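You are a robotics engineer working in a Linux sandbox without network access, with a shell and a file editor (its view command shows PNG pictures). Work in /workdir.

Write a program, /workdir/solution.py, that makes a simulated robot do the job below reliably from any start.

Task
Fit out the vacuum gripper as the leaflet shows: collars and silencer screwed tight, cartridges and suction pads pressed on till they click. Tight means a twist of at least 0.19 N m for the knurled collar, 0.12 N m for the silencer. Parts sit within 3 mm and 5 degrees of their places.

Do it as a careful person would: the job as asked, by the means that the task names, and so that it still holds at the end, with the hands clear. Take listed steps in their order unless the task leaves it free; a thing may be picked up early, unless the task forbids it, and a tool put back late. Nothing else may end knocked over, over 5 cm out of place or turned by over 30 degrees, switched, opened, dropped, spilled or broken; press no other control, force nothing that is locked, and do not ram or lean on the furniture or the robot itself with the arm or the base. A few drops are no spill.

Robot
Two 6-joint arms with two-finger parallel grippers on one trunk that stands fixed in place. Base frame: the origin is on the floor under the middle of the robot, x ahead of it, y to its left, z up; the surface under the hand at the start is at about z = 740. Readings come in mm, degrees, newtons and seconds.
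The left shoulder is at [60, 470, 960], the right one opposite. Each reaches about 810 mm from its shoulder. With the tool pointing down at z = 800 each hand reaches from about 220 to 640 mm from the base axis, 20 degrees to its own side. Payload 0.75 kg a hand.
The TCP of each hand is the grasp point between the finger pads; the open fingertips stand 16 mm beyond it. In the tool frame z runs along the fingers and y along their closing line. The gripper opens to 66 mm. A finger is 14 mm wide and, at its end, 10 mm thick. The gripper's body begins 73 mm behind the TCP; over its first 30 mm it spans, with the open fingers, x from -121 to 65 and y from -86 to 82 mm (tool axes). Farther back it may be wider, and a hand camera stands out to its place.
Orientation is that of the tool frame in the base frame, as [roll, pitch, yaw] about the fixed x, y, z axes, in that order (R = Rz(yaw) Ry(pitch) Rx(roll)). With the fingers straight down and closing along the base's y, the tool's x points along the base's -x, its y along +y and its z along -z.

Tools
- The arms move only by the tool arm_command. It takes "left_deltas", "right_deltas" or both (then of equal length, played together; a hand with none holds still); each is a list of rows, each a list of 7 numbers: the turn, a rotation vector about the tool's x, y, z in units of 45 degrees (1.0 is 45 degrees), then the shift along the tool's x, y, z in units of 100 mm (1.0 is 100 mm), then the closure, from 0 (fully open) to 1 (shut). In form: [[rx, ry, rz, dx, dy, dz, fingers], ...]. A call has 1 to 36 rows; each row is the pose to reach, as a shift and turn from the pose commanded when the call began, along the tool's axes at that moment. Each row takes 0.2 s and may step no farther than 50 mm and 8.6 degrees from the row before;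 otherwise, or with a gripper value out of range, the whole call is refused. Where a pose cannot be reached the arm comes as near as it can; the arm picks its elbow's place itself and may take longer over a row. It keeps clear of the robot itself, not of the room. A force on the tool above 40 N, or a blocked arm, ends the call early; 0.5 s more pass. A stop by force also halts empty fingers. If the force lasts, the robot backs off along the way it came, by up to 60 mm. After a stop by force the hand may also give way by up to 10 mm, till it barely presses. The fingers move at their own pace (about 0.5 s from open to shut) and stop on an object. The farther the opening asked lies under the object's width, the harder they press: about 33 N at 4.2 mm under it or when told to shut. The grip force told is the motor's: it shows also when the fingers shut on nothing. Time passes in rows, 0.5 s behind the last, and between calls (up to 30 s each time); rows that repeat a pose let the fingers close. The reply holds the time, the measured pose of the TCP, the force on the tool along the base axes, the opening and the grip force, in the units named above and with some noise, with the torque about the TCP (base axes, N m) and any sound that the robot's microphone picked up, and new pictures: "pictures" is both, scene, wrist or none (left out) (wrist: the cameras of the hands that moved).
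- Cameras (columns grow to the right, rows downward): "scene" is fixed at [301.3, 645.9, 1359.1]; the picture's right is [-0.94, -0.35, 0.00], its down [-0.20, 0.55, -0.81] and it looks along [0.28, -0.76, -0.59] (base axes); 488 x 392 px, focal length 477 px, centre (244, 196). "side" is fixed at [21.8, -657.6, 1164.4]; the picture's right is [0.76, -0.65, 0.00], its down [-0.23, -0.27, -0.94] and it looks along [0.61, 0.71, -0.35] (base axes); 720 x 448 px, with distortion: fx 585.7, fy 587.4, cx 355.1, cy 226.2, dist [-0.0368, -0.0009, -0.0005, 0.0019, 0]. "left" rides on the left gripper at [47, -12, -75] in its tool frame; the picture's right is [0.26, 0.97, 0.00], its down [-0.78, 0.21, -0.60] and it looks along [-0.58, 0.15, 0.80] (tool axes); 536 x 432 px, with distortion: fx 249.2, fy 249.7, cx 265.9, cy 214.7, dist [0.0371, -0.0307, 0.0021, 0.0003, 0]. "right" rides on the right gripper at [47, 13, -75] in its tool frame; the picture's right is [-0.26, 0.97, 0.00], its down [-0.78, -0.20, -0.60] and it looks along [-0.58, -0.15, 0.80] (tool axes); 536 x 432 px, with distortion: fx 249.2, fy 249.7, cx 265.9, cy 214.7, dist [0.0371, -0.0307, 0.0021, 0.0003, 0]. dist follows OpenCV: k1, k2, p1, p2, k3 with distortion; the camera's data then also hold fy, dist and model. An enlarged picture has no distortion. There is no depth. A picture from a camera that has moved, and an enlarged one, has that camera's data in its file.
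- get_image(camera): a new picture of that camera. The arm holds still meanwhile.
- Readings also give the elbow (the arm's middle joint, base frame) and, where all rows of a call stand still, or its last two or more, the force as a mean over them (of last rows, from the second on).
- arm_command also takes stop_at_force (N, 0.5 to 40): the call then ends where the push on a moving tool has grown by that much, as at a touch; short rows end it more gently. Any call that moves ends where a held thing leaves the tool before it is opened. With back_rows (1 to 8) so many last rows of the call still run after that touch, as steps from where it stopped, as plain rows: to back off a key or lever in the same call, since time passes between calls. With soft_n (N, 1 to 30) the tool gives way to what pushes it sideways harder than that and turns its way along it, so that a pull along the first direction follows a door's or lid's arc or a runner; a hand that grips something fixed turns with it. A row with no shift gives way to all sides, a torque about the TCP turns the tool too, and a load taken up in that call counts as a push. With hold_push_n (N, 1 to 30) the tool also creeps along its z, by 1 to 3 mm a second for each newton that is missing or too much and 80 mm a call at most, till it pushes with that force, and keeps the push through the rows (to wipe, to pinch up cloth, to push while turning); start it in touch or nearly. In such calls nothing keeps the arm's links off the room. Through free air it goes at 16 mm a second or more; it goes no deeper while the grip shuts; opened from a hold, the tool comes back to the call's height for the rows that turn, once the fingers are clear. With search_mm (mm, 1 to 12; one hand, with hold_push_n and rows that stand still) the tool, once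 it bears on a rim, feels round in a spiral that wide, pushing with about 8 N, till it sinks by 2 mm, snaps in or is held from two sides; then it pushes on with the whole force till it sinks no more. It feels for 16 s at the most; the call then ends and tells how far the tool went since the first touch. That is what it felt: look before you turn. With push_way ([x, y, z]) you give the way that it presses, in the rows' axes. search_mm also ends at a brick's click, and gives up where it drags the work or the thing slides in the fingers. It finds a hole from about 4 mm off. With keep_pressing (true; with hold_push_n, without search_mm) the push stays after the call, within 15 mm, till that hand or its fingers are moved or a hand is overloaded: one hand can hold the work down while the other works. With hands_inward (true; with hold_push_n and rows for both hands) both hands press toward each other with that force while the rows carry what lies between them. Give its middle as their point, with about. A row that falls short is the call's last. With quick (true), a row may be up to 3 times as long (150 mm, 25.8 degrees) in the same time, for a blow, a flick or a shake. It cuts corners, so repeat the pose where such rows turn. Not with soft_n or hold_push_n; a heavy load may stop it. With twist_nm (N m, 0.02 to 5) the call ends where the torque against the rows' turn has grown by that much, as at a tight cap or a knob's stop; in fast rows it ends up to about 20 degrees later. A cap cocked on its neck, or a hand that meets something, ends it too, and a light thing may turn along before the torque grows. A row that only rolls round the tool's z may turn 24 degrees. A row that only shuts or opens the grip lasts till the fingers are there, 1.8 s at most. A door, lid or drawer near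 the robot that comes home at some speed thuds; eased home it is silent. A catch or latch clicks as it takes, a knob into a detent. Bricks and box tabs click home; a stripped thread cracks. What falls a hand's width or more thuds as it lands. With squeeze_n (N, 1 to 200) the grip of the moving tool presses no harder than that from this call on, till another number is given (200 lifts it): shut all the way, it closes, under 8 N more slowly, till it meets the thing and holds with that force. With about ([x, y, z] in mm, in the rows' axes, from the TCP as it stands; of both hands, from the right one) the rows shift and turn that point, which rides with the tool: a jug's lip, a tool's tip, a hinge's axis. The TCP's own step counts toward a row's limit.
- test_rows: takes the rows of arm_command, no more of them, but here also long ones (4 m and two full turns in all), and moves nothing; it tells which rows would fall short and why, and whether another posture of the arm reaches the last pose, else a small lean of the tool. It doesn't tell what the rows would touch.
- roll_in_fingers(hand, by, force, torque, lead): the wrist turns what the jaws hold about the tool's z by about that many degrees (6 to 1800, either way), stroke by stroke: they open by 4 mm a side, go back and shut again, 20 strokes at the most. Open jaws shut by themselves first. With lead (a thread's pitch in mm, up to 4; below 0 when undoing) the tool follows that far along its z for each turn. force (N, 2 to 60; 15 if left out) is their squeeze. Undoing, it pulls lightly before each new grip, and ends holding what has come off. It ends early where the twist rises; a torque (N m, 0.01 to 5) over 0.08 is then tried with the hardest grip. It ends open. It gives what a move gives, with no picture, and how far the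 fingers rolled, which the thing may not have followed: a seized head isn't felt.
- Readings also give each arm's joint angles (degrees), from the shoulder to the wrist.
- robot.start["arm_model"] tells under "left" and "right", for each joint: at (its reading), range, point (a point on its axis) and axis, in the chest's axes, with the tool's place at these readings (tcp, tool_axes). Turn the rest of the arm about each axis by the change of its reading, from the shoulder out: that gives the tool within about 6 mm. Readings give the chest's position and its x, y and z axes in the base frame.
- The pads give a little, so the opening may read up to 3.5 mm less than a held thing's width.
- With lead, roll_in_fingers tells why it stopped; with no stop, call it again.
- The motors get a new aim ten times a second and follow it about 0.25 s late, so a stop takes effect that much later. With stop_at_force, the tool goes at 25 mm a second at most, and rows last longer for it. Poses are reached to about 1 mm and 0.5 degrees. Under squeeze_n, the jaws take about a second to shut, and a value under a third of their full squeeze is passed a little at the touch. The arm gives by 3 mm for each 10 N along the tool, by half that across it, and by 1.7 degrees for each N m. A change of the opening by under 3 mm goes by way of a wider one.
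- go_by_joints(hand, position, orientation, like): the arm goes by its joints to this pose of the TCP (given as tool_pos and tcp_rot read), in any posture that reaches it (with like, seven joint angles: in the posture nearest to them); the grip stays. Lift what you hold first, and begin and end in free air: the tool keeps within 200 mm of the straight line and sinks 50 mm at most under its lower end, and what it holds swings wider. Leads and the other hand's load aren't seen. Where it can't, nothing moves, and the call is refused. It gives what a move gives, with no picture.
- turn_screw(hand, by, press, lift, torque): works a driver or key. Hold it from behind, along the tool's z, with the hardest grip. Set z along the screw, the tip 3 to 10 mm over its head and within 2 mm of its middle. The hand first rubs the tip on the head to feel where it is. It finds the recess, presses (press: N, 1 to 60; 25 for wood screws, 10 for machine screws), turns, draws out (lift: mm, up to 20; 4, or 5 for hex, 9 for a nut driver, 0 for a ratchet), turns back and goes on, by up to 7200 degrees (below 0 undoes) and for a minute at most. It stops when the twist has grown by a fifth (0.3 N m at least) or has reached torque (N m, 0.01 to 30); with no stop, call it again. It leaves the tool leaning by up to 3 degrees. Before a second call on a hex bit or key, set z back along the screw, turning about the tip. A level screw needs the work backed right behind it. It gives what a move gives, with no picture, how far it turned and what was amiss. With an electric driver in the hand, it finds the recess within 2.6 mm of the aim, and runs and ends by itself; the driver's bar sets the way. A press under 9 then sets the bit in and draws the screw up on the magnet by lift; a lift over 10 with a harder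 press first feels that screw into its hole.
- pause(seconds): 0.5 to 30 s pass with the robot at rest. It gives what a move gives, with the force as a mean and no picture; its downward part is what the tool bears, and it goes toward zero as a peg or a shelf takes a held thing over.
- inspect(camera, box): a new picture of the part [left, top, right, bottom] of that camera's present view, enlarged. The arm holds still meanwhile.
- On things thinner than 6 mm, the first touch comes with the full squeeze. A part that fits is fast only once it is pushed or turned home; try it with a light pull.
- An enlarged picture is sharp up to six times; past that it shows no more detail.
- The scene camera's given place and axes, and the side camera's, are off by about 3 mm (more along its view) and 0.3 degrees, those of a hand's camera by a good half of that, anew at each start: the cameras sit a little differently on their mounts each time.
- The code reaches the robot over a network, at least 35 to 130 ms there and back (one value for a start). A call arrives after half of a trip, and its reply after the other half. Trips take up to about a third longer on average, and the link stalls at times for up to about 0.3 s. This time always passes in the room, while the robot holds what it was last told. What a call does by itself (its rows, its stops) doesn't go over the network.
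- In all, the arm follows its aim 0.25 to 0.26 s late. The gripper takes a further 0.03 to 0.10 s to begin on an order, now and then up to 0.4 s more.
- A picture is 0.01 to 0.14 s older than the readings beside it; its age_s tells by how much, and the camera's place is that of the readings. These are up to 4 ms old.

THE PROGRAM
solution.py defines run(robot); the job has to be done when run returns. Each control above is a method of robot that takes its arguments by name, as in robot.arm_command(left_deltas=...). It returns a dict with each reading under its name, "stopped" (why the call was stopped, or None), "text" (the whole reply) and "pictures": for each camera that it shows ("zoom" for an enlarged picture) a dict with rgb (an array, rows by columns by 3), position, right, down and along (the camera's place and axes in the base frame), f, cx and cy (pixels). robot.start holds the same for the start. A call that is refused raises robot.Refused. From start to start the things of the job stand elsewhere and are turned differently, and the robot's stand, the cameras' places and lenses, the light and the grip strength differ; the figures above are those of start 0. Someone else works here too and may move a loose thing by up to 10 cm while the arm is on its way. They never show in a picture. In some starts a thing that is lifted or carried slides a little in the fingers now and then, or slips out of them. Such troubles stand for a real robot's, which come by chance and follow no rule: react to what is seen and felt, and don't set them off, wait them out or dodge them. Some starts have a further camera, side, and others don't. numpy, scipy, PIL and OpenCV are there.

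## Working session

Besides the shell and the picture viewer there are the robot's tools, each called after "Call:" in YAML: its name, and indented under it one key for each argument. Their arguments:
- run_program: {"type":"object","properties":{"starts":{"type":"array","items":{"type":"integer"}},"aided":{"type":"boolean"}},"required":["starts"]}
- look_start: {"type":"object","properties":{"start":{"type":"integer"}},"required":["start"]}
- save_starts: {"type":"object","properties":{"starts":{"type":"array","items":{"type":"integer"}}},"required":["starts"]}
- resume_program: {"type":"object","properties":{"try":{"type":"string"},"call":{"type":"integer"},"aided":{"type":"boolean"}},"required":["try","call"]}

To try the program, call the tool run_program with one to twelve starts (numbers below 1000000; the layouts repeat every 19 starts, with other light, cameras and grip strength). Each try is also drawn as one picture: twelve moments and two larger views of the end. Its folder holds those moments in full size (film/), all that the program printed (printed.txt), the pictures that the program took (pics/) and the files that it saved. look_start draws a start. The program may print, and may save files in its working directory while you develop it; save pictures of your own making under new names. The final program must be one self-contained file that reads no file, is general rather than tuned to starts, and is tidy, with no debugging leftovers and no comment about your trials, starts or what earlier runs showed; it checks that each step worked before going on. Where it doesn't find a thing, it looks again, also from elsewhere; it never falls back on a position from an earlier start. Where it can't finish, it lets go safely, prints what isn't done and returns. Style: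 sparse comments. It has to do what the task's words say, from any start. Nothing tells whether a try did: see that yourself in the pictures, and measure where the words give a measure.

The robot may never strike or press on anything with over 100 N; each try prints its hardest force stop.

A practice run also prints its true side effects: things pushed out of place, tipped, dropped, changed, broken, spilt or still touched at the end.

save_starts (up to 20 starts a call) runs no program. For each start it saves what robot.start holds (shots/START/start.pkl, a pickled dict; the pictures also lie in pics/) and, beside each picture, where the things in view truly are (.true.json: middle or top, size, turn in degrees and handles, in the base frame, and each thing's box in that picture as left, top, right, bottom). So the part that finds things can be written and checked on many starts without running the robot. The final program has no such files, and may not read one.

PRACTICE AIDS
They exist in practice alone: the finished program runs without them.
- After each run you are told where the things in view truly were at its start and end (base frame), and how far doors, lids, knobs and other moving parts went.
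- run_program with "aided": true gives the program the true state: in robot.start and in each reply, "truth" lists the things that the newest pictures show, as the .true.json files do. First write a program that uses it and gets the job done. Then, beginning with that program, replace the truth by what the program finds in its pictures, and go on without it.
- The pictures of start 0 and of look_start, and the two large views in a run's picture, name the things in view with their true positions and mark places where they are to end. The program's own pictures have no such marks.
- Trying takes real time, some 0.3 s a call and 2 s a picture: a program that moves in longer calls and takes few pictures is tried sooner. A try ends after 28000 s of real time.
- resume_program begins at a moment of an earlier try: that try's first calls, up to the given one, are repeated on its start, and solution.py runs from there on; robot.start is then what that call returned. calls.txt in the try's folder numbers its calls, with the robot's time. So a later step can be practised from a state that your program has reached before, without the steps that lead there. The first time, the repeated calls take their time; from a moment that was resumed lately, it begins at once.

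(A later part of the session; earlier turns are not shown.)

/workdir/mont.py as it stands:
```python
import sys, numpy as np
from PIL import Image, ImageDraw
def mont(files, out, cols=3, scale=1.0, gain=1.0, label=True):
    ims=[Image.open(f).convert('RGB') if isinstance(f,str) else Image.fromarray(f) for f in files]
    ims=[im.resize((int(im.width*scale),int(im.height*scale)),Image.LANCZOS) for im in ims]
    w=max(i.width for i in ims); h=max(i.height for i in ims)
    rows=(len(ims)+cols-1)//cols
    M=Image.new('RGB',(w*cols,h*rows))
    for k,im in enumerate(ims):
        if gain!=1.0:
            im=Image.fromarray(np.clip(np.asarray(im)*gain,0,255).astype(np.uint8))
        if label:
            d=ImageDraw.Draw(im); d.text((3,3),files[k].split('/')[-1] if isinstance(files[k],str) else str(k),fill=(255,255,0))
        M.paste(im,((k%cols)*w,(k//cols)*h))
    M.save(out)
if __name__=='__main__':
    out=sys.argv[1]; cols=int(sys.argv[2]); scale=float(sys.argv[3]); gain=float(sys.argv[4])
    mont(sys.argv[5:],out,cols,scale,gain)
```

```bash
cd /workdir; cat src/j_job.py src/y_run.py; cat dev.py; cat ed.py
```

```text
# ---------------------------------------------------------------- the job

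RELAY_COST = 36.0


class Seat:
    """A place on the fixture, and the part that is in it."""

    def __init__(self, bench, kind, at):
        self.bench, self.kind, self.at = bench, kind, at
        self.part, self.home, self.done, self.looks = None, False, False, 0

    def point(self, height):
        return apply(self.bench.frame.pose, (*self.at, TOP + height))

    def goal(self, spot=None):
        """Where a part's foot is to go, and how far it has to come straight down."""
        spec = PARTS[self.kind]
        return (self.point(spec.rest), spec.depth + 14) if spot is None else (spot, 14)


class Job:
    def __init__(self, robot):
        self.robot, self.bench = robot, Bench(robot)
        self.hands = [Hand(robot, side, self.bench) for side in ("left", "right")]
        self.seats = [Seat(self.bench, kind, at) for kind, at in LEAFLET]
        self.faults = (Trouble, robot.Refused, np.linalg.LinAlgError)
        self.load = None

    def alone(self, hand):
        """Gets the other hand out of the way."""
        self.hands[hand is self.hands[0]].park()
        return hand

    def nearest(self, point):
        return min(self.hands, key=lambda hand: np.linalg.norm(hand.shoulder - point))

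    def overviews(self):
        """Pictures of the whole bench from wherever one can be had."""
        for camera in ("side", "scene"):
            if camera in self.robot.start["pictures"]:
                yield self.bench.snap(camera)
        for hand in self.hands:
            for turn in (0, 25):
                heading = -np.sign(hand.shoulder[1]) * (25 + turn) * DEG
                self.alone(hand).travel(frame(lean(heading, 0), hand.shoulder + rot(UP * heading) @ (340, 0, 100)))
                yield hand.picture()
            hand.park()

    def prepare(self):
        for hand in self.hands:
            hand.travel(hand.rest)
        self.bench.survey(self.overviews())
        for hand in self.hands:
            self.bench.calibrate(hand)
        for hand in self.hands[::-1]:
            self.alone(hand)
            for back, turn, tilt in ((40, 25, 20), (15, -15, 12)):
                middle = apply(self.bench.frame.pose, (0, 0, 190))
                R = lean(bearing(hand, middle) + turn * DEG, tilt * DEG)
                hand.travel(pinch_pose(middle + back * unit((hand.shoulder - middle) * [1, 1, 0]), R))
                self.bench.look(hand)

    def route(self, seat):
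        """The next carry towards filling the seat: hand, part, and the spot where it is handed on, if it is."""
        bench, (end, rise) = self.bench, seat.goal()
        parts = [t for t in bench.things if t.kind == seat.kind and t.base is not bench.frame]
        parts = [t for t in parts if t.base is None] or parts
        if not parts:
            raise Trouble("no %s is to be found" % seat.kind)
        best = (np.inf, None, None, None)
        for hand in self.hands:
            for part in parts:
                cost, A, _ = carry_plan(bench, hand, part, part.pose[:3, 3], end, rise, best[0])
                if A is not None:
                    best = (cost, hand, part, None)
        if best[0] > RELAY_COST:
            taker = self.nearest(end)
            giver, part = min(((h, t) for h in self.hands for t in parts),
                              key=lambda pair: np.linalg.norm(pair[0].shoulder - pair[1].pose[:3, 3]))
            spots = sorted(clear_spots(bench, part), key=lambda p: max(np.linalg.norm(h.shoulder - p) for h in (giver, taker)))
            for spot in spots[:12]:
                cost, A, _ = carry_plan(bench, taker, part, spot, end, rise, best[0] - RELAY_COST + 15)
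                if A is not None:
                    more, A, _ = carry_plan(bench, giver, part, part.pose[:3, 3], spot, 14)
                    best = min(best, (RELAY_COST + 0.5 * (cost + more), giver, part, spot), key=first)
        if best[1] is None:
            raise Trouble("no way to bring a %s" % seat.kind)
        return best[1:]

    def grasp(self, hand, part, end, rise, height=None):
        """Has the hand pinch the part so that it can take it to end. Gives the two stances."""
        spec = PARTS[part.kind]
        self.alone(hand).gape(part)
        for looked in (False, True):
            _, A, B = carry_plan(self.bench, hand, part, part.pose[:3, 3], end, rise)
            if A is None:
                raise Trouble("the %s is out of reach" % part.kind)
            if not looked:
                hand.travel(moved(A.pose, A.aside), spec.height - spec.pinch + 45)
                hand.see(part)
        hand.pinch(part, A, height or spec.pinch)
        return A, B

    def fetch(self, seat):
        hand, part, spot = self.route(seat)
        A, B = self.grasp(hand, part, *seat.goal(spot))
        self.load = hand, spot, B.pose
        hand.take_out(A.aside)

    def deliver(self, seat):
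        hand, spot, T = self.load
        if not hand.grips(hand.held):
            raise Trouble("the %s has left the fingers" % seat.kind)
        if spot is None:
            hand.insert(seat, T)
            hand.press(seat)
            self.check(seat, hand, hand.clicked)
        else:
            hand.set_down(spot, T)

    def set_right(self, seat):
        """Grips a fitted part anew, to press it farther or to take its lean out."""
        spec, part, end = PARTS[seat.kind], seat.part, seat.part.pose[:3, 3]
        hand = min(self.hands, key=lambda hand: carry_plan(self.bench, hand, part, end, end, 14)[0])
        _, B = self.grasp(hand, part, end, 14, spec.height - 7 if seat.home else None)
        self.load, seat.part = (hand, None, B.pose), None
        if seat.home:
            hand.straighten(seat)
        else:
            hand.press(seat)
        self.check(seat, hand, seat.home or hand.clicked)

    def tighten(self, seat):
        point = apply(seat.part.pose, UP * PARTS[seat.kind].turn_at)
        cost, hand = min(((screw_plan(self.bench, h, seat.part, point)[0], h) for h in self.hands), key=first)
        if not np.isfinite(cost):
            raise Trouble("the %s is out of reach" % seat.kind)
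        self.check(seat, hand, self.alone(hand).screw(seat.part))

    def check(self, seat, hand, felt):
        """Judges a step by the click or twist that was felt, and by how the part is seen to sit."""
        spec, part = PARTS[seat.kind], seat.part
        seat.home = felt
        if not hand.gauge(part):
            self.bench.lose(part)
            raise Trouble("the %s is not seen in its place" % seat.kind)
        high = part.place[2, 3] - TOP - spec.home
        seat.home = high < 2 + 0.4 * felt * seat.looks and (felt or not spec.pitch)
        seat.done = seat.home and slant(part.place) < 2.5 + 0.3 * seat.looks
        seat.looks += 1

    def views(self, point):
        """Pictures to look for a stray in, from the scene camera and then from the hands."""
        around = [point + 230 * rot(UP * a * DEG)[0] for a in range(0, 360, 60)]
        for p in [point] + around:
            yield self.bench.close_up(p), p, 160, ()
        for p in [point] + around[::2] + around[1::2]:
            p = (p + point) / 2
            hand = self.alone(self.nearest(p))
            hand.closure = 0.0
            hand.travel(pinch_pose(p * [1, 1, 0] + UP * (TRAVEL + 15), lean(bearing(hand, p), 0)))
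            view = hand.picture()
            self.bench.look(hand, view)
            view.pose = hand.pose @ hand.mount
            yield view, p, 90, finger_screens(hand)

    def search(self, part, seat):
        """Finds a part again: on a pin or in a hole, or wherever it has come to lie."""
        bench, spec = self.bench, PARTS[part.kind]
        places = [(b, flat(x, y, 0, z)) for b in bench.boards for kind, x, y, z in STOCK[b.kind] if kind == part.kind]
        if part.kind == seat.kind:
            places.append((bench.frame, flat(*seat.at, 0, TOP + spec.rest)))
        for view, centre, span, fingers in self.views(part.pose[:3, 3] * [1, 1, 0] + UP * TABLE):
            found = [(score, pose, None) for score, pose in bench.sightings(view, part, centre, span, fingers)]
            for base, place in places:
                if not bench.taken(view, apply(base.pose @ place, UP * spec.height / 2)):
                    score, pose = bench.match(view, part, base.pose @ place, np.eye(6)[:, :3] * 3, fingers)
                    off = pose[2, 3] - TABLE - place[2, 3] if base is bench.frame else 0
                    found.append((score + 0.08, raised(place, off), base))
            score, place, base = max(found, key=first, default=(0, None, None))
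            if score > 0.55:
                bench.put(part, place, base)
                if base is bench.frame:
                    seat.part = part
                return

    def recover(self, seat):
        """Backs off, and finds out where things are now."""
        for hand in self.hands:
            hand.withdraw()
        if self.bench.lost:
            for hand in self.hands:
                hand.park()
            self.bench.follow_boards()
            while self.bench.lost:
                part = self.bench.lost.pop()
                if part is seat.part:
                    seat.part = None
                self.search(part, seat)

    def step(self, seat):
        spec = PARTS[seat.kind]
        if any(hand.held for hand in self.hands):
            self.deliver(seat)
        elif not seat.part:
            self.fetch(seat)
        elif spec.pitch:
            self.tighten(seat)
        else:
            self.set_right(seat)

    def fill(self, seat):
        mishaps, upset = 0, False
        for _ in range(20):
            try:
                if upset:
                    self.recover(seat)
                    upset = False
                self.step(seat)
            except self.faults as why:
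                self.report(why)
                mishaps, upset = mishaps + 1, True
            if seat.done or mishaps > 7:
                break

    def report(self, why):
        print("hitch:", why)

    def put_away(self, hand):
        """Stands the part that the hand still holds on a clear spot."""
        part = hand.held
        for spot in sorted(clear_spots(self.bench, part), key=lambda p: np.linalg.norm(hand.shoulder - p)):
            way = stance(self.bench, hand, part, spot, slant(hand.hold), 14)
            if way.pose is not None and not way.aside.any():
                return hand.set_down(spot, way.pose)
        hand.sink(hand.at(hand.foot) * [1, 1, 0] + UP * TABLE, 5.5)
        hand.let_go(hand.pose @ hand.hold)

    def clear_hands(self):
        """Leaves both hands empty and away from the work."""
        for hand in self.hands:
            for _ in range(3):
                try:
                    hand.withdraw()
                    if hand.held:
                        self.put_away(hand)
                        hand.withdraw()
                    hand.park()
                    break
                except self.faults as why:
                    self.report(why)

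    def work(self):
        """Fills the seats in the leaflet's order, but puts nothing on top of a part that is not done."""
        self.prepare()
        for k, seat in enumerate(self.seats):
            if all(under.done for under in self.seats[:k] if under.at == seat.at):
                self.fill(seat)
                if not seat.done:
                    self.clear_hands()


def run(robot):
    job = Job(robot)
    try:
        job.work()
    except job.faults as why:
        job.report(why)
    job.clear_hands()
    undone = ["%s at %s" % (seat.kind, seat.at) for seat in job.seats if not seat.done]
    print("not done: " + ", ".join(undone) if undone else "all parts are fitted")
import pickle, time, sys, traceback, os
np.set_printoptions(precision=1, suppress=True, linewidth=220)
LOG, EXTRA = [], []
class Spy:
    def __init__(self, robot, n=0):
        self.r, self.n, self.start, self.Refused, self.truth, self.t = robot, n, robot.start, robot.Refused, None, 0
    def __getattr__(self, name):
        if name.startswith('__'): raise AttributeError(name)
        f = getattr(self.r, name)
        def call(**k):
            r = f(**k); self.n += 1; self.t = r.get('t', self.t)
            if r.get("truth"): self.truth = r["truth"]
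            LOG.append((self.n, name, k, {a: b for a, b in r.items() if a not in ("pictures", "text")}))
            if 'search_mm' in k: P('SEEK',r['text'][-200:].replace('\n',' | '))
            if r.get('heard') or (r.get('stopped') and 'torque grew' not in r['stopped']): P('!!', r.get('heard'), r.get('stopped'))
            return r
        return call
SPY=[None]
def P(*a): print('#%d t%.0f'%(SPY[0].n,SPY[0].t),*a,flush=True)
def draw(fit, name):
    im = cv2.resize((255 * (fit.view.rgb / 255.) ** .75).astype(np.uint8), None, fx=1.5, fy=1.5, interpolation=cv2.INTER_CUBIC)
    for f in (fit, getattr(fit, "also", None)):
        if f is not None and len(f.hits):
            for u, h in zip(f.flow()[0], f.hits):
                cv2.circle(im, tuple(np.round(((u + .5) * 1.5 - .5) * 16).astype(int)), 12, (0, 255, 0) if h > .4 else (255, 0, 255), -1, cv2.LINE_AA, 4)
    cv2.imwrite(name + ".jpg", im[..., ::-1], [cv2.IMWRITE_JPEG_QUALITY, 80])
def truths():
    t=SPY[0].truth or []; return [x for x in (t['things'] if isinstance(t,dict) else t) if 'centre' in x and 'tilt' in x]
def nearest_truth(p):
    th=[t for t in truths() if 'board' not in t['name']]
    if not th: return ''
    t=min(th,key=lambda t:np.linalg.norm(t['centre']-p)); return 'true %s %s d%s yaw %s tilt %s'%(t['name'][:8],t['centre'],t['centre']-p,t['yaw'],t['tilt'])
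def wrap(cls,name,before=None,after=None):
    f=getattr(cls,name)
    def g(self,*a,**k):
        b=before(self,*a,**k) if before else None
        r=f(self,*a,**k)
        if after: after(self,r,b,*a,**k)
        return r
    setattr(cls,name,g)
def tilt_of(T): return np.arccos(-T[2,2])/DEG
def _look(s,r,b,arm,*a,**k):
    d=gap(arm.true(b[1])[0],b[0]); tip=arm.at(PINCH); near=sorted(r,key=lambda t:np.linalg.norm(t.pose[:3,3]-tip))[:1]
    P(' look %.2f n%d'%(s.fit.score,len(s.fit.hits)),d[:3],d[3:]/DEG,' '.join('%s %.2f'%(t.kind,r[t]) for t in near+[t for t in r if t.base is None and t not in near]))
    if not arm.held: draw(s.fit,'f%04d'%SPY[0].n)
wrap(Bench,'look',lambda s,arm,*a,**k:(arm.pose,arm.q.copy()),_look)
def _grip(s,r,b,arm,*a):
    e=gap(arm.hold@frame(None,UP*PARTS[arm.held.kind].pinch),b@frame(None,UP*PARTS[arm.held.kind].pinch))
    P('  grip %.2f n%d'%(s.fit.also.score,len(s.fit.also.hits)),e[:3],e[3:5]/DEG,'o',arm.opening,nearest_truth(arm.at(apply(arm.hold,UP*PARTS[arm.held.kind].height/2)))); draw(s.fit,'f%04d'%SPY[0].n)
wrap(Bench,'look_at_grip',lambda s,arm,*a:arm.hold.copy(),_grip)
wrap(Bench,'calibrate',None,lambda s,r,b,arm:P('mount %.2f'%r.score,arm.mount[:3,3]))
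wrap(Hand,'pinch',lambda s,part,T,h:P('PICK',s.side,part.kind,part.pose[:3,3],'tilt %.0f'%tilt_of(T.pose),T.aside if T.aside.any() else ''),lambda s,r,b,part,T,h:P('  held o',s.opening,apply(s.hold,UP*h)-PINCH))
wrap(Hand,'lower',lambda s,*a,**k:SPY[0].n,lambda s,r,b,p,g,*a,**k:SPY[0].n>b and P('  lower %d calls'%(SPY[0].n-b),g-s.at(p),'F',s.push))
wrap(Hand,'sink',lambda s,*a,**k:SPY[0].n,lambda s,r,b,g,*a,**k:P('  sink %d calls'%(SPY[0].n-b),s.at(s.foot)-g,'F',s.push))
wrap(Hand,'insert',lambda s,seat,T:P('INSERT',seat.kind,seat.at,'tilt %.0f'%tilt_of(T)))
wrap(Hand,'set_down',lambda s,foot,T:P('SET',foot,'tilt %.0f'%tilt_of(T)))
wrap(Hand,'screw',lambda s,*a:P('SCREW',s.side),lambda s,r,b,*a:P('screwed',r,'tilt %.0f'%tilt_of(s.pose)))
wrap(Arm,'roll',lambda s,*a,**k:(s.rolled,s.opening),lambda s,r,b,to,pace,*k:k and P('  roll %.0f..%.0f'%(b[0],s.rolled),k,'STOP' if r else '','tw %.2f'%s.twist,'o',b[1],s.opening,'F',s.push))
wrap(Job,'route',lambda s,*a:time.process_time(),lambda s,r,b,*a:P('route %.1fs'%(time.process_time()-b),r[0].side,r[2]))
wrap(Bench,'gauge',None,lambda s,r,b,arm,part:(P('  gauge %.2f n%d'%(s.fit.also.score,len(s.fit.also.hits)),'z%.1f'%(part.place[2,3]-TOP),'lean',part.pose[:2,2]/DEG,'home',PARTS[part.kind].home,nearest_truth(apply(part.pose,UP*PARTS[part.kind].height/2))),draw(s.fit,'f%04d'%SPY[0].n)))
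wrap(Hand,'entered',None,lambda s,r,b,seat:P('  entered',r,s.at(s.foot)-seat.point(PARTS[seat.kind].mouth)))
wrap(Hand,'lift',lambda s,h:(SPY[0].n,s.at(PINCH)),lambda s,r,b,h:P('  lift %d calls'%(SPY[0].n-b[0]),s.at(PINCH)-b[1],'o',s.opening))
def _rep(s,why):
    P('TROUBLE',why,[f.name for f in traceback.extract_tb(sys.exc_info()[2]) if f.name!='g'][2:])
Job.report=_rep
wrap(Job,'search',lambda s,part,seat:P('SEARCH',part.kind,part.pose[:3,3]),lambda s,r,b,part,seat:P('  found' if part in s.bench.things else '  NOT found',part.pose[:3,3],part.pose[:3,2],part.base and part.base.kind,[(t['centre'],t['tilt']) for t in truths() if part.kind.split()[0] in t['name']]))
wrap(Bench,'sightings',None,lambda s,r,b,*a:P('  sightings',[(round(sc,2),T[:3,3].round().tolist(),round(T[2,2])) for sc,T in sorted(r,key=first)[::-1][:4]]))
wrap(Bench,'follow_boards',lambda s:[b.pose for b in s.boards],lambda s,r,old:P('boards moved',[gap(b.pose,o)[[0,1,5]]*[1,1,57] for b,o in zip(s.boards,old)]))
wrap(Job,'fill',lambda s,seat:P('=====',seat.kind,seat.at),lambda s,r,b,seat:P('done',seat.done))
real_run=run
def main(robot):
    real_run(robot); robot.get_image(camera='scene')
    P('END',[(t['name'][:5],t['tilt']) for t in truths() if t['tilt']>2])
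def run(robot):
    EXTRA.append({k:v for k,v in robot.start.items() if k!='pictures'})
    out=sys.stdout; sys.stdout=open('out.txt','w'); SPY[0]=Spy(robot)
    try: main(SPY[0])
    except Exception: traceback.print_exc(file=sys.stdout); print(traceback.format_exc()[-200:],file=out)
    finally:
        pickle.dump((robot.start.get('arm_model'),LOG,[],EXTRA),open('log.pkl','wb')); sys.stdout.flush(); sys.stdout=out
def ed(f,*pairs):
    f='/workdir/'+(f if '.' in f else 'src/'+f+'.py'); s=open(f).read()
    for a,b in zip(pairs[::2],pairs[1::2]):
        assert s.count(a)==1,(f,s.count(a),a); s=s.replace(a,b)
    open(f,'w').write(s)
def cut(f,a,b,new):
    f='/workdir/'+(f if '.' in f else 'src/'+f+'.py'); s=open(f).read(); i=s.index(a); j=s.index(b,i+1) if b else len(s)
    open(f,'w').write(s[:i]+new+s[j:])
```

```bash
cd /workdir; cat src/e_hunt.py; cat drops.py t43.py t41.py t21.py e11.py; ls runs | sed 's/_start.*//' | sort | uniq -c | tail -8
```

```text
def hunt(view, items, centre, span, yaws, count, step=4.0):
    """The likeliest poses on the table of a body, within span of centre."""
    to_eye, eye = inv(view.pose), view.pose[:3, 3]
    (fx, fy), (cx, cy) = view.focal, view.centre
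    lens = np.array([[fx / 2, 0, cx / 2 + 1], [0, fy / 2, cy / 2 + 1], [0, 0, 1]]) @ to_eye[:3]
    size = tuple(int(2 * s / step) + 1 for s in span)
    corner = np.array([-span[0], -span[1], 0])

    def swept(image, point):
        H = lens @ np.c_[[step, 0, 0, 0], [0, step, 0, 0], np.r_[point + corner, 1]]
        return cv2.warpPerspective(image, H, size, flags=cv2.WARP_INVERSE_MAP | cv2.INTER_LINEAR)

    worth = np.zeros((len(yaws), size[1], size[0]), np.float32)
    for total, yaw in zip(worth, yaws):
        pose = flat(centre[0], centre[1], yaw, TABLE)
        placed = [(shape, pose @ place) for shape, place in items]
        edges = [(T, s.outline(apply(inv(T), eye))) for s, T in placed]
        E = np.vstack([np.c_[apply(T, e[:, :3]), e[:, 3:6] @ T[:3, :3].T][e[:, 6] > 0] for T, e in edges])
        for shape, T in placed:
            E = E[~shape.hides(apply(inv(T), E[:, :3]), apply(inv(T), eye))]
        E = E[::1 + len(E) // 130]
        way = view.pixels(apply(to_eye, E[:, :3] + E[:, 3:])) - view.pixels(apply(to_eye, E[:, :3]))
        for point, k in zip(E[:, :3], np.round(np.arctan2(-way[:, 0], way[:, 1]) * 6 / np.pi).astype(int) % 6):
            total += swept(view.edge_maps()[k], point) / len(E)
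        tints = [(hue, apply(T, point)) for shape, T in placed for hue, point in shape.tints]
        for hue, point in tints:
            total += swept(view.tint_map(hue), point) * 0.2 / max(len(tints), 4)
    found = []
    for _ in range(count):
        k, row, col = np.unravel_index(worth.argmax(), worth.shape)
        found.append(flat(centre[0] - span[0] + col * step, centre[1] - span[1] + row * step, yaws[k], TABLE))
        near = np.cos(np.asarray(yaws) - yaws[k]) > np.cos(20 * DEG)
        worth[near, max(row - 4, 0):row + 5, max(col - 4, 0):col + 5] = -1
    return found


def find(view, items, centre, span, yaws):
    """The pose of a body in a fixed camera's picture, and how well the picture bears it out."""
    best = (0.0, None)
    for pose in hunt(view, items, centre, span, yaws, 4):
        fit = Fit(view, view.pose, np.zeros((6, 0)), [Body(pose, items, on_table(5, 3))]).run(0)
        tints = [view.tinted(hue, apply(inv(view.pose) @ fit.poses[0] @ place, [point]))[0]
                 for shape, place in items for hue, point in shape.tints]
        score = fit.score + 0.3 * (np.mean(tints) - 0.8 if tints else 0)
        best = max(best, (score, fit.poses[0]), key=first)
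    return best


from lib import *
def unpack(d):
    v=View(dict(rgb=d['rgb'],f=d['focal'][0],fy=d['focal'][1],cx=d['centre'][0]+.5,cy=d['centre'][1]+.5,dist=d['dist'],right=d['pose'][:3,0],down=d['pose'][:3,1],along=d['pose'][:3,2],position=d['pose'][:3,3])); return v
NAMES={'sleeve':'spacer','collar':'knurled','large pad':'large','small pad':'small','ejector':'ejector','filter':'filter','silencer':'silencer'}
def records():
    for f in sorted(glob.glob('runs/021_start*/drops.pkl')):
        for k,r in enumerate(pickle.load(open(f,'rb'))):
            b=Bench(None); th=[Thing(kind,place) for kind,place,base in r['state']]
            for t,(kind,place,base) in zip(th,r['state']): t.base=th[base] if base is not None else None
            b.things=th; b.frame,b.leaflet=th[:2]; b.boards=th[2:4]
            mids=[(t.kind,apply(t.pose,UP*PARTS[t.kind].height/2)) for t in th if t.kind in PARTS]
            ds=[]
            for kind,m in mids:
                d=[np.array(t['centre'])-m for t in r['all'] if t['name'].startswith(NAMES[kind])]
                if d and min(map(np.linalg.norm,d))<14: ds.append(min(d,key=np.linalg.norm))
            off=np.median(ds,0)*[1,1,0] if ds else np.zeros(3)
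            T=[t for t in r['truth'] if t['name'].startswith(NAMES[r['kind']])]
            if not T: T=sorted([t for t in r['all'] if t['name'].startswith(NAMES[r['kind']])],key=lambda t:np.linalg.norm((t['centre']-r['drop'])[:2]))[:1]; r['home']=True
            if not T or T[0]['centre'][2]<700: r['true']=None
            else: r['true']=np.array(T[0]['centre'])-off; r['tilt']=T[0]['tilt']; r['yaw']=T[0]['yaw']
            r['name']='%s.%d'%(f.split('start')[1][:3],k); r['bench']=b
            yield r
from drops import *
def err(r,T):
    h=PARTS[r['kind']].height; d=np.linalg.norm(apply(T,UP*h/2)-r['true']); t=np.degrees(np.arccos(np.clip(T[2,2],-1,1)))
    tt=r['tilt']
    if r['kind'] in('sleeve','collar'): t,tt=min(t,180-t),min(tt,180-tt)
    return d,abs(t-tt)
if __name__=='__main__':
  for k,r in enumerate(records()):
    if r['true'] is None or k%2!=int(sys.argv[1]): continue
    b=r['bench']; b.scene=unpack(r['scene']); b.first_scene=unpack(r['before']); part=Thing(r['kind'],None); s=''; t0=time.process_time()
    for d,fing,span in [(r.get('zoom',r['zoom0']),(),160)]+[(v[0],v[1],50) for v in r['views']]:
        v=unpack(d); c=r['drop'] if span>100 else r['true']
        f=sorted(b.sightings(v,part,c,span,fing),key=first)[::-1]
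        good=[i for i,(sc,T) in enumerate(f) if err(r,T)[0]<7 and err(r,T)[1]<30]
        s+=' | %s'%('#%d %.2f/%.2f'%(good[0],f[good[0]][0],f[0][0]) if good else '-- %.2f'%(f[0][0] if f else 0))
    print(r['name'],r['kind'],r['true'][2],r['tilt'],'H'*r.get('home',0),s,'%.1fs'%(time.process_time()-t0),flush=True)
import pickle,sys,glob,numpy as np
from scipy.spatial.transform import Rotation as Ro
def w(a): return (a+180)%360-180
for f in sorted(glob.glob('runs/0%s_start*/log.pkl'%sys.argv[1])):
    m,L,_,_=pickle.load(open(f,'rb')); prev=None; cur=None; out=[]
    for n,name,k,r in L:
        if name!='arm_command': continue
        h='left' if 'left_deltas' in k else 'right'; p=np.array(r[h+'_tool_pos'])
        if k.get('twist_nm',9)<1 and prev is not None:
            kind='knurled' if k['twist_nm'] in (0.28,0.4*0.28) else 'silencer'
            near=lambda r:min([t for t in r.get('truth') or [] if 'centre' in t and kind in t['name']],key=lambda t:np.linalg.norm((t['centre']-p)[:2]),default=None)
            a,b=near(prev),near(r)
            if a and b and np.linalg.norm((b['centre']-p)[:2])<30:
                key=(kind,round(b['centre'][0]/10),round(b['centre'][1]/10))
                tilt=np.degrees(np.arccos(-Ro.from_euler('xyz',r[h+'_tcp_rot'],degrees=True).as_matrix()[2,2]))
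                if key!=cur: cur=key; out.append([key,h[0],'t%.0f'%tilt,[]])
                firm=k['twist_nm'] in (0.28,0.17)
                dq=abs(r[h+'_joint angles'][-1]-prev[h+'_joint angles'][-1]); dy=(a['yaw']-b['yaw']+20)%360-20
                st=r.get('stopped') or ''
                if firm or st: out[-1][3].append('%s%.0f/%.0f%s'%('F' if firm else 'l',dq,dy,'*' if 'torque' in st else 'X' if st else ''))
                if firm: g=r[h+'_finger_force']
        prev=r
    print(f.split('/')[1],'grip %.0f'%g)
    for o in out: print('  ',o[0][0][:3],o[1],o[2],' '.join(o[3][:14]))
from lib import *
am=pickle.load(open('runs/011_start7/log.pkl','rb'))[0]
class Fake:
    Refused=KeyError
    def __init__(s,n): s.start=pickle.load(open('shots/%d/start.pkl'%n,'rb')); s.start['arm_model']=am
    def get_image(s,camera): return s.start
def tl(T): return np.arccos(-T[2,2])/DEG
def load(n):
    job=Job(Fake(n)); job.bench.survey([]); return job
if __name__=='__main__':
  for n in map(int,sys.argv[1:]):
    job=load(n); b=job.bench; out=[]; t0=time.process_time()
    for seat in job.seats:
        spec=PARTS[seat.kind]; s=seat.kind[:3]+' '
        try:
            while not seat.part:
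                hand,part,spot=job.route(seat)
                end,rise=(seat.point(spec.rest),spec.mouth-spec.rest+14) if spot is None else (spot,14)
                c,A,B=carry_plan(b,hand,part,part.pose[:3,3],end,rise); s+='%s%.0f%s'%(hand.side[0],tl(A.pose),'*%.0f'%np.linalg.norm(A.aside[:2]) if A.aside.any() else '')
                if spot is None: part.base=b.frame; part.place=flat(*seat.at,0,TOP+spec.rest); seat.part=part
                else: part.base=None; part.place=frame(None,spot); s+='(%d,%d)'%tuple(np.round(apply(inv(b.frame.pose),spot)[:2]))
            if spec.pitch:
                pt=apply(seat.part.pose,UP*spec.turn_at); (c,T,half),h=min(((screw_plan(b,h,seat.part,pt),h) for h in job.hands),key=lambda p:p[0][0]); s+=' S%s%.0f/%d'%(h.side[0],tl(T),half)
        except Exception as e: s+=' FAIL '+str(e)
        out.append(s)
    print(n,'%.0fs'%(time.process_time()-t0),' | '.join(out),flush=True)

def pack(view): return dict(rgb=view.rgb,pose=view.pose,focal=view.focal,centre=view.centre,dist=view.dist)
def state(b): return [(t.kind,t.place,b.things.index(t.base) if t.base else None) for t in b.things]
def main(robot):
    rng=np.random.default_rng(int(abs(robot.start['left_tool_pos'][0]*1000+robot.start['right_tool_pos'][1]*10)))
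    job=Job(robot); job.prepare(); b=job.bench; out=[]; first_scene=pack(b.first_scene)
    for kind in rng.permutation(list(PARTS)):
        try:
            seats=[s for s in job.seats if s.kind==kind]; seat=seats[rng.integers(len(seats))]
            for h in job.hands: h.park()
            before=pack(b.snap('scene')); old=[(t['name'],t['centre']) for t in truths()]
            parts=[t for t in b.things if t.kind==kind]; part=parts[rng.integers(len(parts))]
            hand=job.nearest(part.pose[:3,3]); src=part.pose[:3,3].copy()
            A,B=job.grasp(hand,part,src,14); hand.take_out(A.aside)
            u=rng.choice([0,0,0.3,0.6,0.9]); p=src+u*(seat.point(0)-src); p[2]=TRAVEL if u else rng.uniform(830,TRAVEL)
            hand.line(*([raised(hand.pose,p[2]-hand.at(PINCH)[2])]+([pinch_pose(p,hand.pose[:3,:3])] if u else [])),mm=25)
            drop=hand.at(hand.foot); hand.held=None; hand.fingers(66); robot.pause(seconds=3); hand.withdraw(); hand.park()
            rec=dict(kind=str(kind),drop=drop,before=before,first=first_scene,state=state(b),seat=seat.at,views=[])
            b.scene=b.snap('scene'); rec['scene']=pack(b.scene)
            new=lambda:[t for t in truths() if kind.split()[0] in t['name'] and not any(n==t['name'] and np.linalg.norm(np.subtract(c,t['centre']))<2.5 for n,c in old)]
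            T=new(); rec['in_scene']=bool(T)
            rec['zoom0']=pack(b.close_up(drop*[1,1,0]+UP*TABLE))
            at=np.array(T[0]['centre']) if T else drop*[1,1,0]+UP*TABLE
            if T: rec['zoom']=pack(b.close_up(at+np.r_[rng.uniform(-40,40,2),0]))
            for k,(z,turn,tilt) in enumerate(((TRAVEL+40,0,0),(TRAVEL-20,rng.choice([-50,50]),0),(TRAVEL-20,0,20))):
                hand=job.alone(job.nearest(at)); hand.closure=0.0
                R=lean(bearing(hand,at)+turn*DEG,tilt*DEG); p=at*[1,1,0]+UP*z+np.r_[rng.uniform(-10,10,2),0]
                p-=(np.tan((tilt+12)*DEG)*(z-TABLE+90)-45)*(rot(UP*(bearing(hand,at)+turn*DEG))[:,0])
                hand.travel(pinch_pose(p,R)); v=hand.picture(); ok=bool(b.look(hand,v)); v.pose=hand.pose@hand.mount
                rec['views'].append((pack(v),finger_screens(hand),ok))
                T=new() or T
                if T: at=np.array(T[0]['centre'])
            rec['truth']=T; rec['all']=truths(); out.append(rec)
            P('DROP',kind,drop,[(t['centre'],t['yaw'],t['tilt']) for t in T],rec['in_scene'])
        except job.faults as why:
            job.report(why); job.clear_hands()
        pickle.dump(out,open('drops.pkl','wb'))
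      2 014
      2 015
      1 016
      4 017
      2 018
     12 019
     12 020
     12 021
```

```bash
cd /workdir; python3 t41.py 20 | cut -c1-170; cat lib.py
```

```text
020_start11 grip 33
   sil l t16 l10/8* F45/47 l149/134* F14/11* F6/2*
   knu l t11 l209/144* F33/12* F2/0* F3/0*
   knu l t4 l130/122* F4/4* F2/2*
   knu r t16 l245/149X l168/154* F40/8* F2/1* F1/0*
   knu r t2 F44/37 l91/90* F5/3* F7/2*
020_start13 grip 28
   sil l t15 l29/32* F15/10* F20/5*
   knu l t10 F44/33 l245/240* F25/7* F26/1* F26/0* F26/1* F26/0* F26/0* F26/1* F26/0* F26/0* F26/0* F27/1* F27/0*
   knu l t4 l165/151* F33/6* F34/1* F2/0* F36/2* F1/1*
   knu r t17 l170/148* F37/7* F44/2 l74/0* F37/0* F40/1* F39/1* F40/0* F40/1* F43/0 l176/0* F43/1 F41/1* F42/0*
   knu r t2 l169/143* F22/6* F24/2*
020_start14 grip 33
   sil l t16 l36/31* F22/19* F4/1*
   knu l t11 l168/149* F30/7* F34/3* F34/1* F35/0* F36/1* F37/0* F37/1* F38/1* F2/0* F1/0*
   knu l t0 F44/36 l120/117* F34/6* F3/0* F1/0*
   knu r t17 F44/32 l241/105* F20/5* F22/0*
   knu r t2 l128/119* F5/5* F2/3*
020_start15 grip 30
   sil r t3 l96/85* F7/6* F6/0*
   knu r t2 l149/133* F9/5* F11/2*
   knu l t5 l150/139* F16/5* F18/1*
   knu r t3 l144/135* F14/5* F16/1*
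   knu r t2 F44/43 l99/90* F11/4* F12/1*
020_start17 grip 33
   sil l t16 l54/50* F33/20* F8/0* F6/0*
   knu l t11 l135/107X F44/34 l213/133* F7/6* F8/2*
   knu l t2 l150/135* F14/5* F15/1*
   knu r t17 F44/33 l142/88* F45/5 l18/0* F5/2* F6/0*
   knu r t4 l218/204* F37/6* F1/2* F0/0*
020_start18 grip 33
   sil l t15 l40/39* F45/46 l108/114* F32/15* F44/0 l4/0* F10/0* F44/0 l7/0* F13/0* F10/0*
   knu l t10 l152/136* F17/6* F19/2*
   knu l t3 l165/150* F31/7* F32/1* F33/1* F2/0* F2/0*
   knu r t18 F45/34 l150/100* F16/5* F18/2*
   knu r t3 l215/149* F25/7* F28/1* F28/1* F30/1* F30/0* F31/1* F31/0* F31/0* F3/0* F31/1* F32/0* F32/1* F2/0*
020_start21 grip 30
   sil l t16 l153/167* F44/43 l175/187* F45/47 l50/57* F12/6* F9/1*
   knu l t11 l184/170* F8/8* F8/0*
   knu l t4 l173/163* F7/7* F2/1*
   knu r t1 l134/122* F7/8* F5/1*
020_start24 grip 23
   sil l t16 l122/101* F14/11* F44/6* F20/0*
   knu l t11 F44/34 l85/84* F44/6 l3/1* F44/0 l5/0* F5/1* F7/0*
   knu l t3 F44/36 l107/101* F17/5* F18/1*
   knu r t17 l191/167X F44/33 l240/60* F45/6 l81/1* F45/1 l20/0* F45/0 l197/0* F44/1 l71/0* F45/1 l20/0* F45/0
   knu r t2 l245/144* F23/5* F24/1*
020_start25 grip 31
   sil l t14 l164/170* F17/13* F7/5*
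   knu l t10 l239/229X F44/34 l17/14* F21/5* F22/2*
   knu l t5 l117/107* F32/5* F2/0* F2/0*
   knu r t16 l188/177* F16/7* F18/1*
   knu r t4 l153/144* F24/7* F26/2* F26/1* F28/0* F28/1* F28/0* F28/0* F29/1* F3/0*
020_start28 grip 31
   sil l t16 l158/165* F44/43 l213/130X l9/8* F7/6* F6/5*
   knu l t11 l145/129* F12/8* F13/1*
   knu l t1 F44/36 l105/99* F15/5* F16/1*
   knu r t16 F43/34 l192/90* F12/5* F9/1*
   knu r t2 F44/36 l106/104* F20/5* F21/1*
020_start31 grip 33
   sil l t1 F44/44 l48/40* F17/14* F3/3*
   knu l t1 l133/108* F36/7* F1/1* F2/0*
   knu l t2 l118/110* F38/8* F2/0* F1/1*
   knu l t5 l96/76X l68/65* F22/6* F23/1*
   knu l t1 l156/139* F14/6* F16/2*
020_start8 grip 33
   sil l t17 l22/26* F20/15* F18/0*
   knu l t12 l152/135* F15/7* F17/2*
   knu l t4 l157/144* F24/5* F26/1* F27/2* F28/0* F29/1* F29/0* F30/1* F30/0* F31/0* F31/1* F31/0* F3/0*
   knu r t18 F43/33 l261/136* F12/9* F12/1*
   knu r t2 F44/36 l113/109* F24/5* F26/1* F27/1* F28/1* F29/1* F30/0* F29/0* F30/1* F3/0*
import glob,pickle,json,time,sys,os
from mont import mont
for f in sorted(glob.glob('/workdir/'+os.environ.get('SRC','src')+'/[a-x]_*.py')): exec(compile(open(f).read(),f,'exec'))
np.set_printoptions(precision=2, suppress=True, linewidth=200)
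def yaw_of(T): return np.arctan2(T[1,0],T[0,0])/DEG
def overlay(view,eye,solids,k=1,gamma=.7):
    f=Fit(view,eye,np.zeros((6,0)),[Body(T,[(s,np.eye(4))]) for s,T in solids]); f.sample()
    im=cv2.resize((255*(view.rgb/255.)**gamma).astype(np.uint8),None,fx=k,fy=k,interpolation=cv2.INTER_CUBIC)
    for u in f.flow()[0]: cv2.circle(im,tuple(np.round(((u+.5)*k-.5)*16).astype(int)),10,(255,0,255),-1,cv2.LINE_AA,4)
    return im
```

```bash
cd /workdir; grep -n -E "=====|TROUBLE|SEARCH|found|END|thud|done False|!!" runs/020_start24/out.txt | cut -c1-220 | head -80
```

```text
7:#14 t52 ===== silencer (0, 0)
37:#67 t149 !! None stopped in row 2 (left hand): the arm was blocked (hand on something outside); the commanded pose is now the measured one
38:#67 t149 TROUBLE stopped in row 2 (left hand): the arm was blocked (hand on something outside); the commanded pose is now the measured one ['tighten', 'screw', 'lower', 'shift', 'play']
60:#113 t231 ===== ejector (0, 44)
92:#186 t348 !! snap None
98:#191 t354 ===== filter (0, -44)
115:#227 t407 !! snap None
130:#251 t435 ===== sleeve (50, 88)
151:#290 t491 ===== sleeve (-50, 88)
172:#323 t532 ===== sleeve (50, -88)
208:#392 t637 ===== sleeve (-50, -88)
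229:#424 t686 ===== collar (50, 88)
283:#557 t910 ===== collar (-50, 88)
329:#666 t1088 ===== collar (50, -88)
370:#746 t1226 !! None stopped in row 15 (right hand): the held thing left the tool; the commanded pose is now the measured one
371:#746 t1226 TROUBLE stopped in row 15 (right hand): the held thing left the tool; the commanded pose is now the measured one ['tighten', 'screw', 'roll', 'play']
491:#1147 t1852 !! None stopped in row 9 (right hand): the held thing left the tool; the commanded pose is now the measured one
492:#1147 t1852 TROUBLE stopped in row 9 (right hand): the held thing left the tool; the commanded pose is now the measured one ['tighten', 'screw', 'roll', 'play']
546:#1308 t2101 !! None stopped in row 19 (right hand): the held thing left the tool; the commanded pose is now the measured one
547:#1308 t2101 TROUBLE stopped in row 19 (right hand): the held thing left the tool; the commanded pose is now the measured one ['tighten', 'screw', 'roll', 'play']
558:#1339 t2146 !! None stopped in row 11 (right hand): the held thing left the tool; the commanded pose is now the measured one
559:#1339 t2146 TROUBLE stopped in row 11 (right hand): the held thing left the tool; the commanded pose is now the measured one ['tighten', 'screw', 'roll', 'play']
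606:#1489 t2382 !! None stopped in row 16 (right hand): the held thing left the tool; the commanded pose is now the measured one
607:#1489 t2382 TROUBLE stopped in row 16 (right hand): the held thing left the tool; the commanded pose is now the measured one ['tighten', 'screw', 'roll', 'play']
608:#1491 t2384 !! None stopped in row 2 (right hand): the held thing left the tool; the commanded pose is now the measured one
609:#1491 t2384 TROUBLE stopped in row 2 (right hand): the held thing left the tool; the commanded pose is now the measured one ['withdraw', 'ease', 'play']
642:#1595 t2537 !! None stopped in row 12 (right hand): the held thing left the tool; the commanded pose is now the measured one
643:#1595 t2537 TROUBLE stopped in row 12 (right hand): the held thing left the tool; the commanded pose is now the measured one ['tighten', 'screw', 'roll', 'play']
669:#1671 t2649 !! None stopped in row 10 (right hand): the held thing left the tool; the commanded pose is now the measured one
670:#1671 t2649 TROUBLE stopped in row 10 (right hand): the held thing left the tool; the commanded pose is now the measured one ['tighten', 'screw', 'roll', 'play']
671:#1671 t2649 done False
673:#1677 t2660 ===== collar (-50, -88)
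682:#1691 t2697 TROUBLE the collar has left the fingers ['deliver']
683:#1692 t2698 !! None stopped in row 1 (left hand): the held thing left the tool; the commanded pose is now the measured one
684:#1692 t2698 TROUBLE stopped in row 1 (left hand): the held thing left the tool; the commanded pose is now the measured one ['withdraw', 'play']
687:#1699 t2708 SEARCH collar [460.5 168.8 777.4]
689:#1700 t2708   found [461.7 170.2 754. ] [0. 0. 1.] sleeve board [([560.0, -68.0, 832.0], 0), ([461.0, 167.0, 760.0], 0), ([460.0, 108.0, 832.0], 0), ([560.0, 108.0, 832.0], 0)]
736:#1809 t2918 ===== large pad (50, 88)
768:#1861 t3000 !! snap None
783:#1887 t3029 ===== large pad (-50, 88)
802:#1918 t3080 !! snap None
808:#1923 t3085 ===== small pad (-50, -88)
825:#1949 t3118 !! snap None
833:#1963 t3138 END []
```

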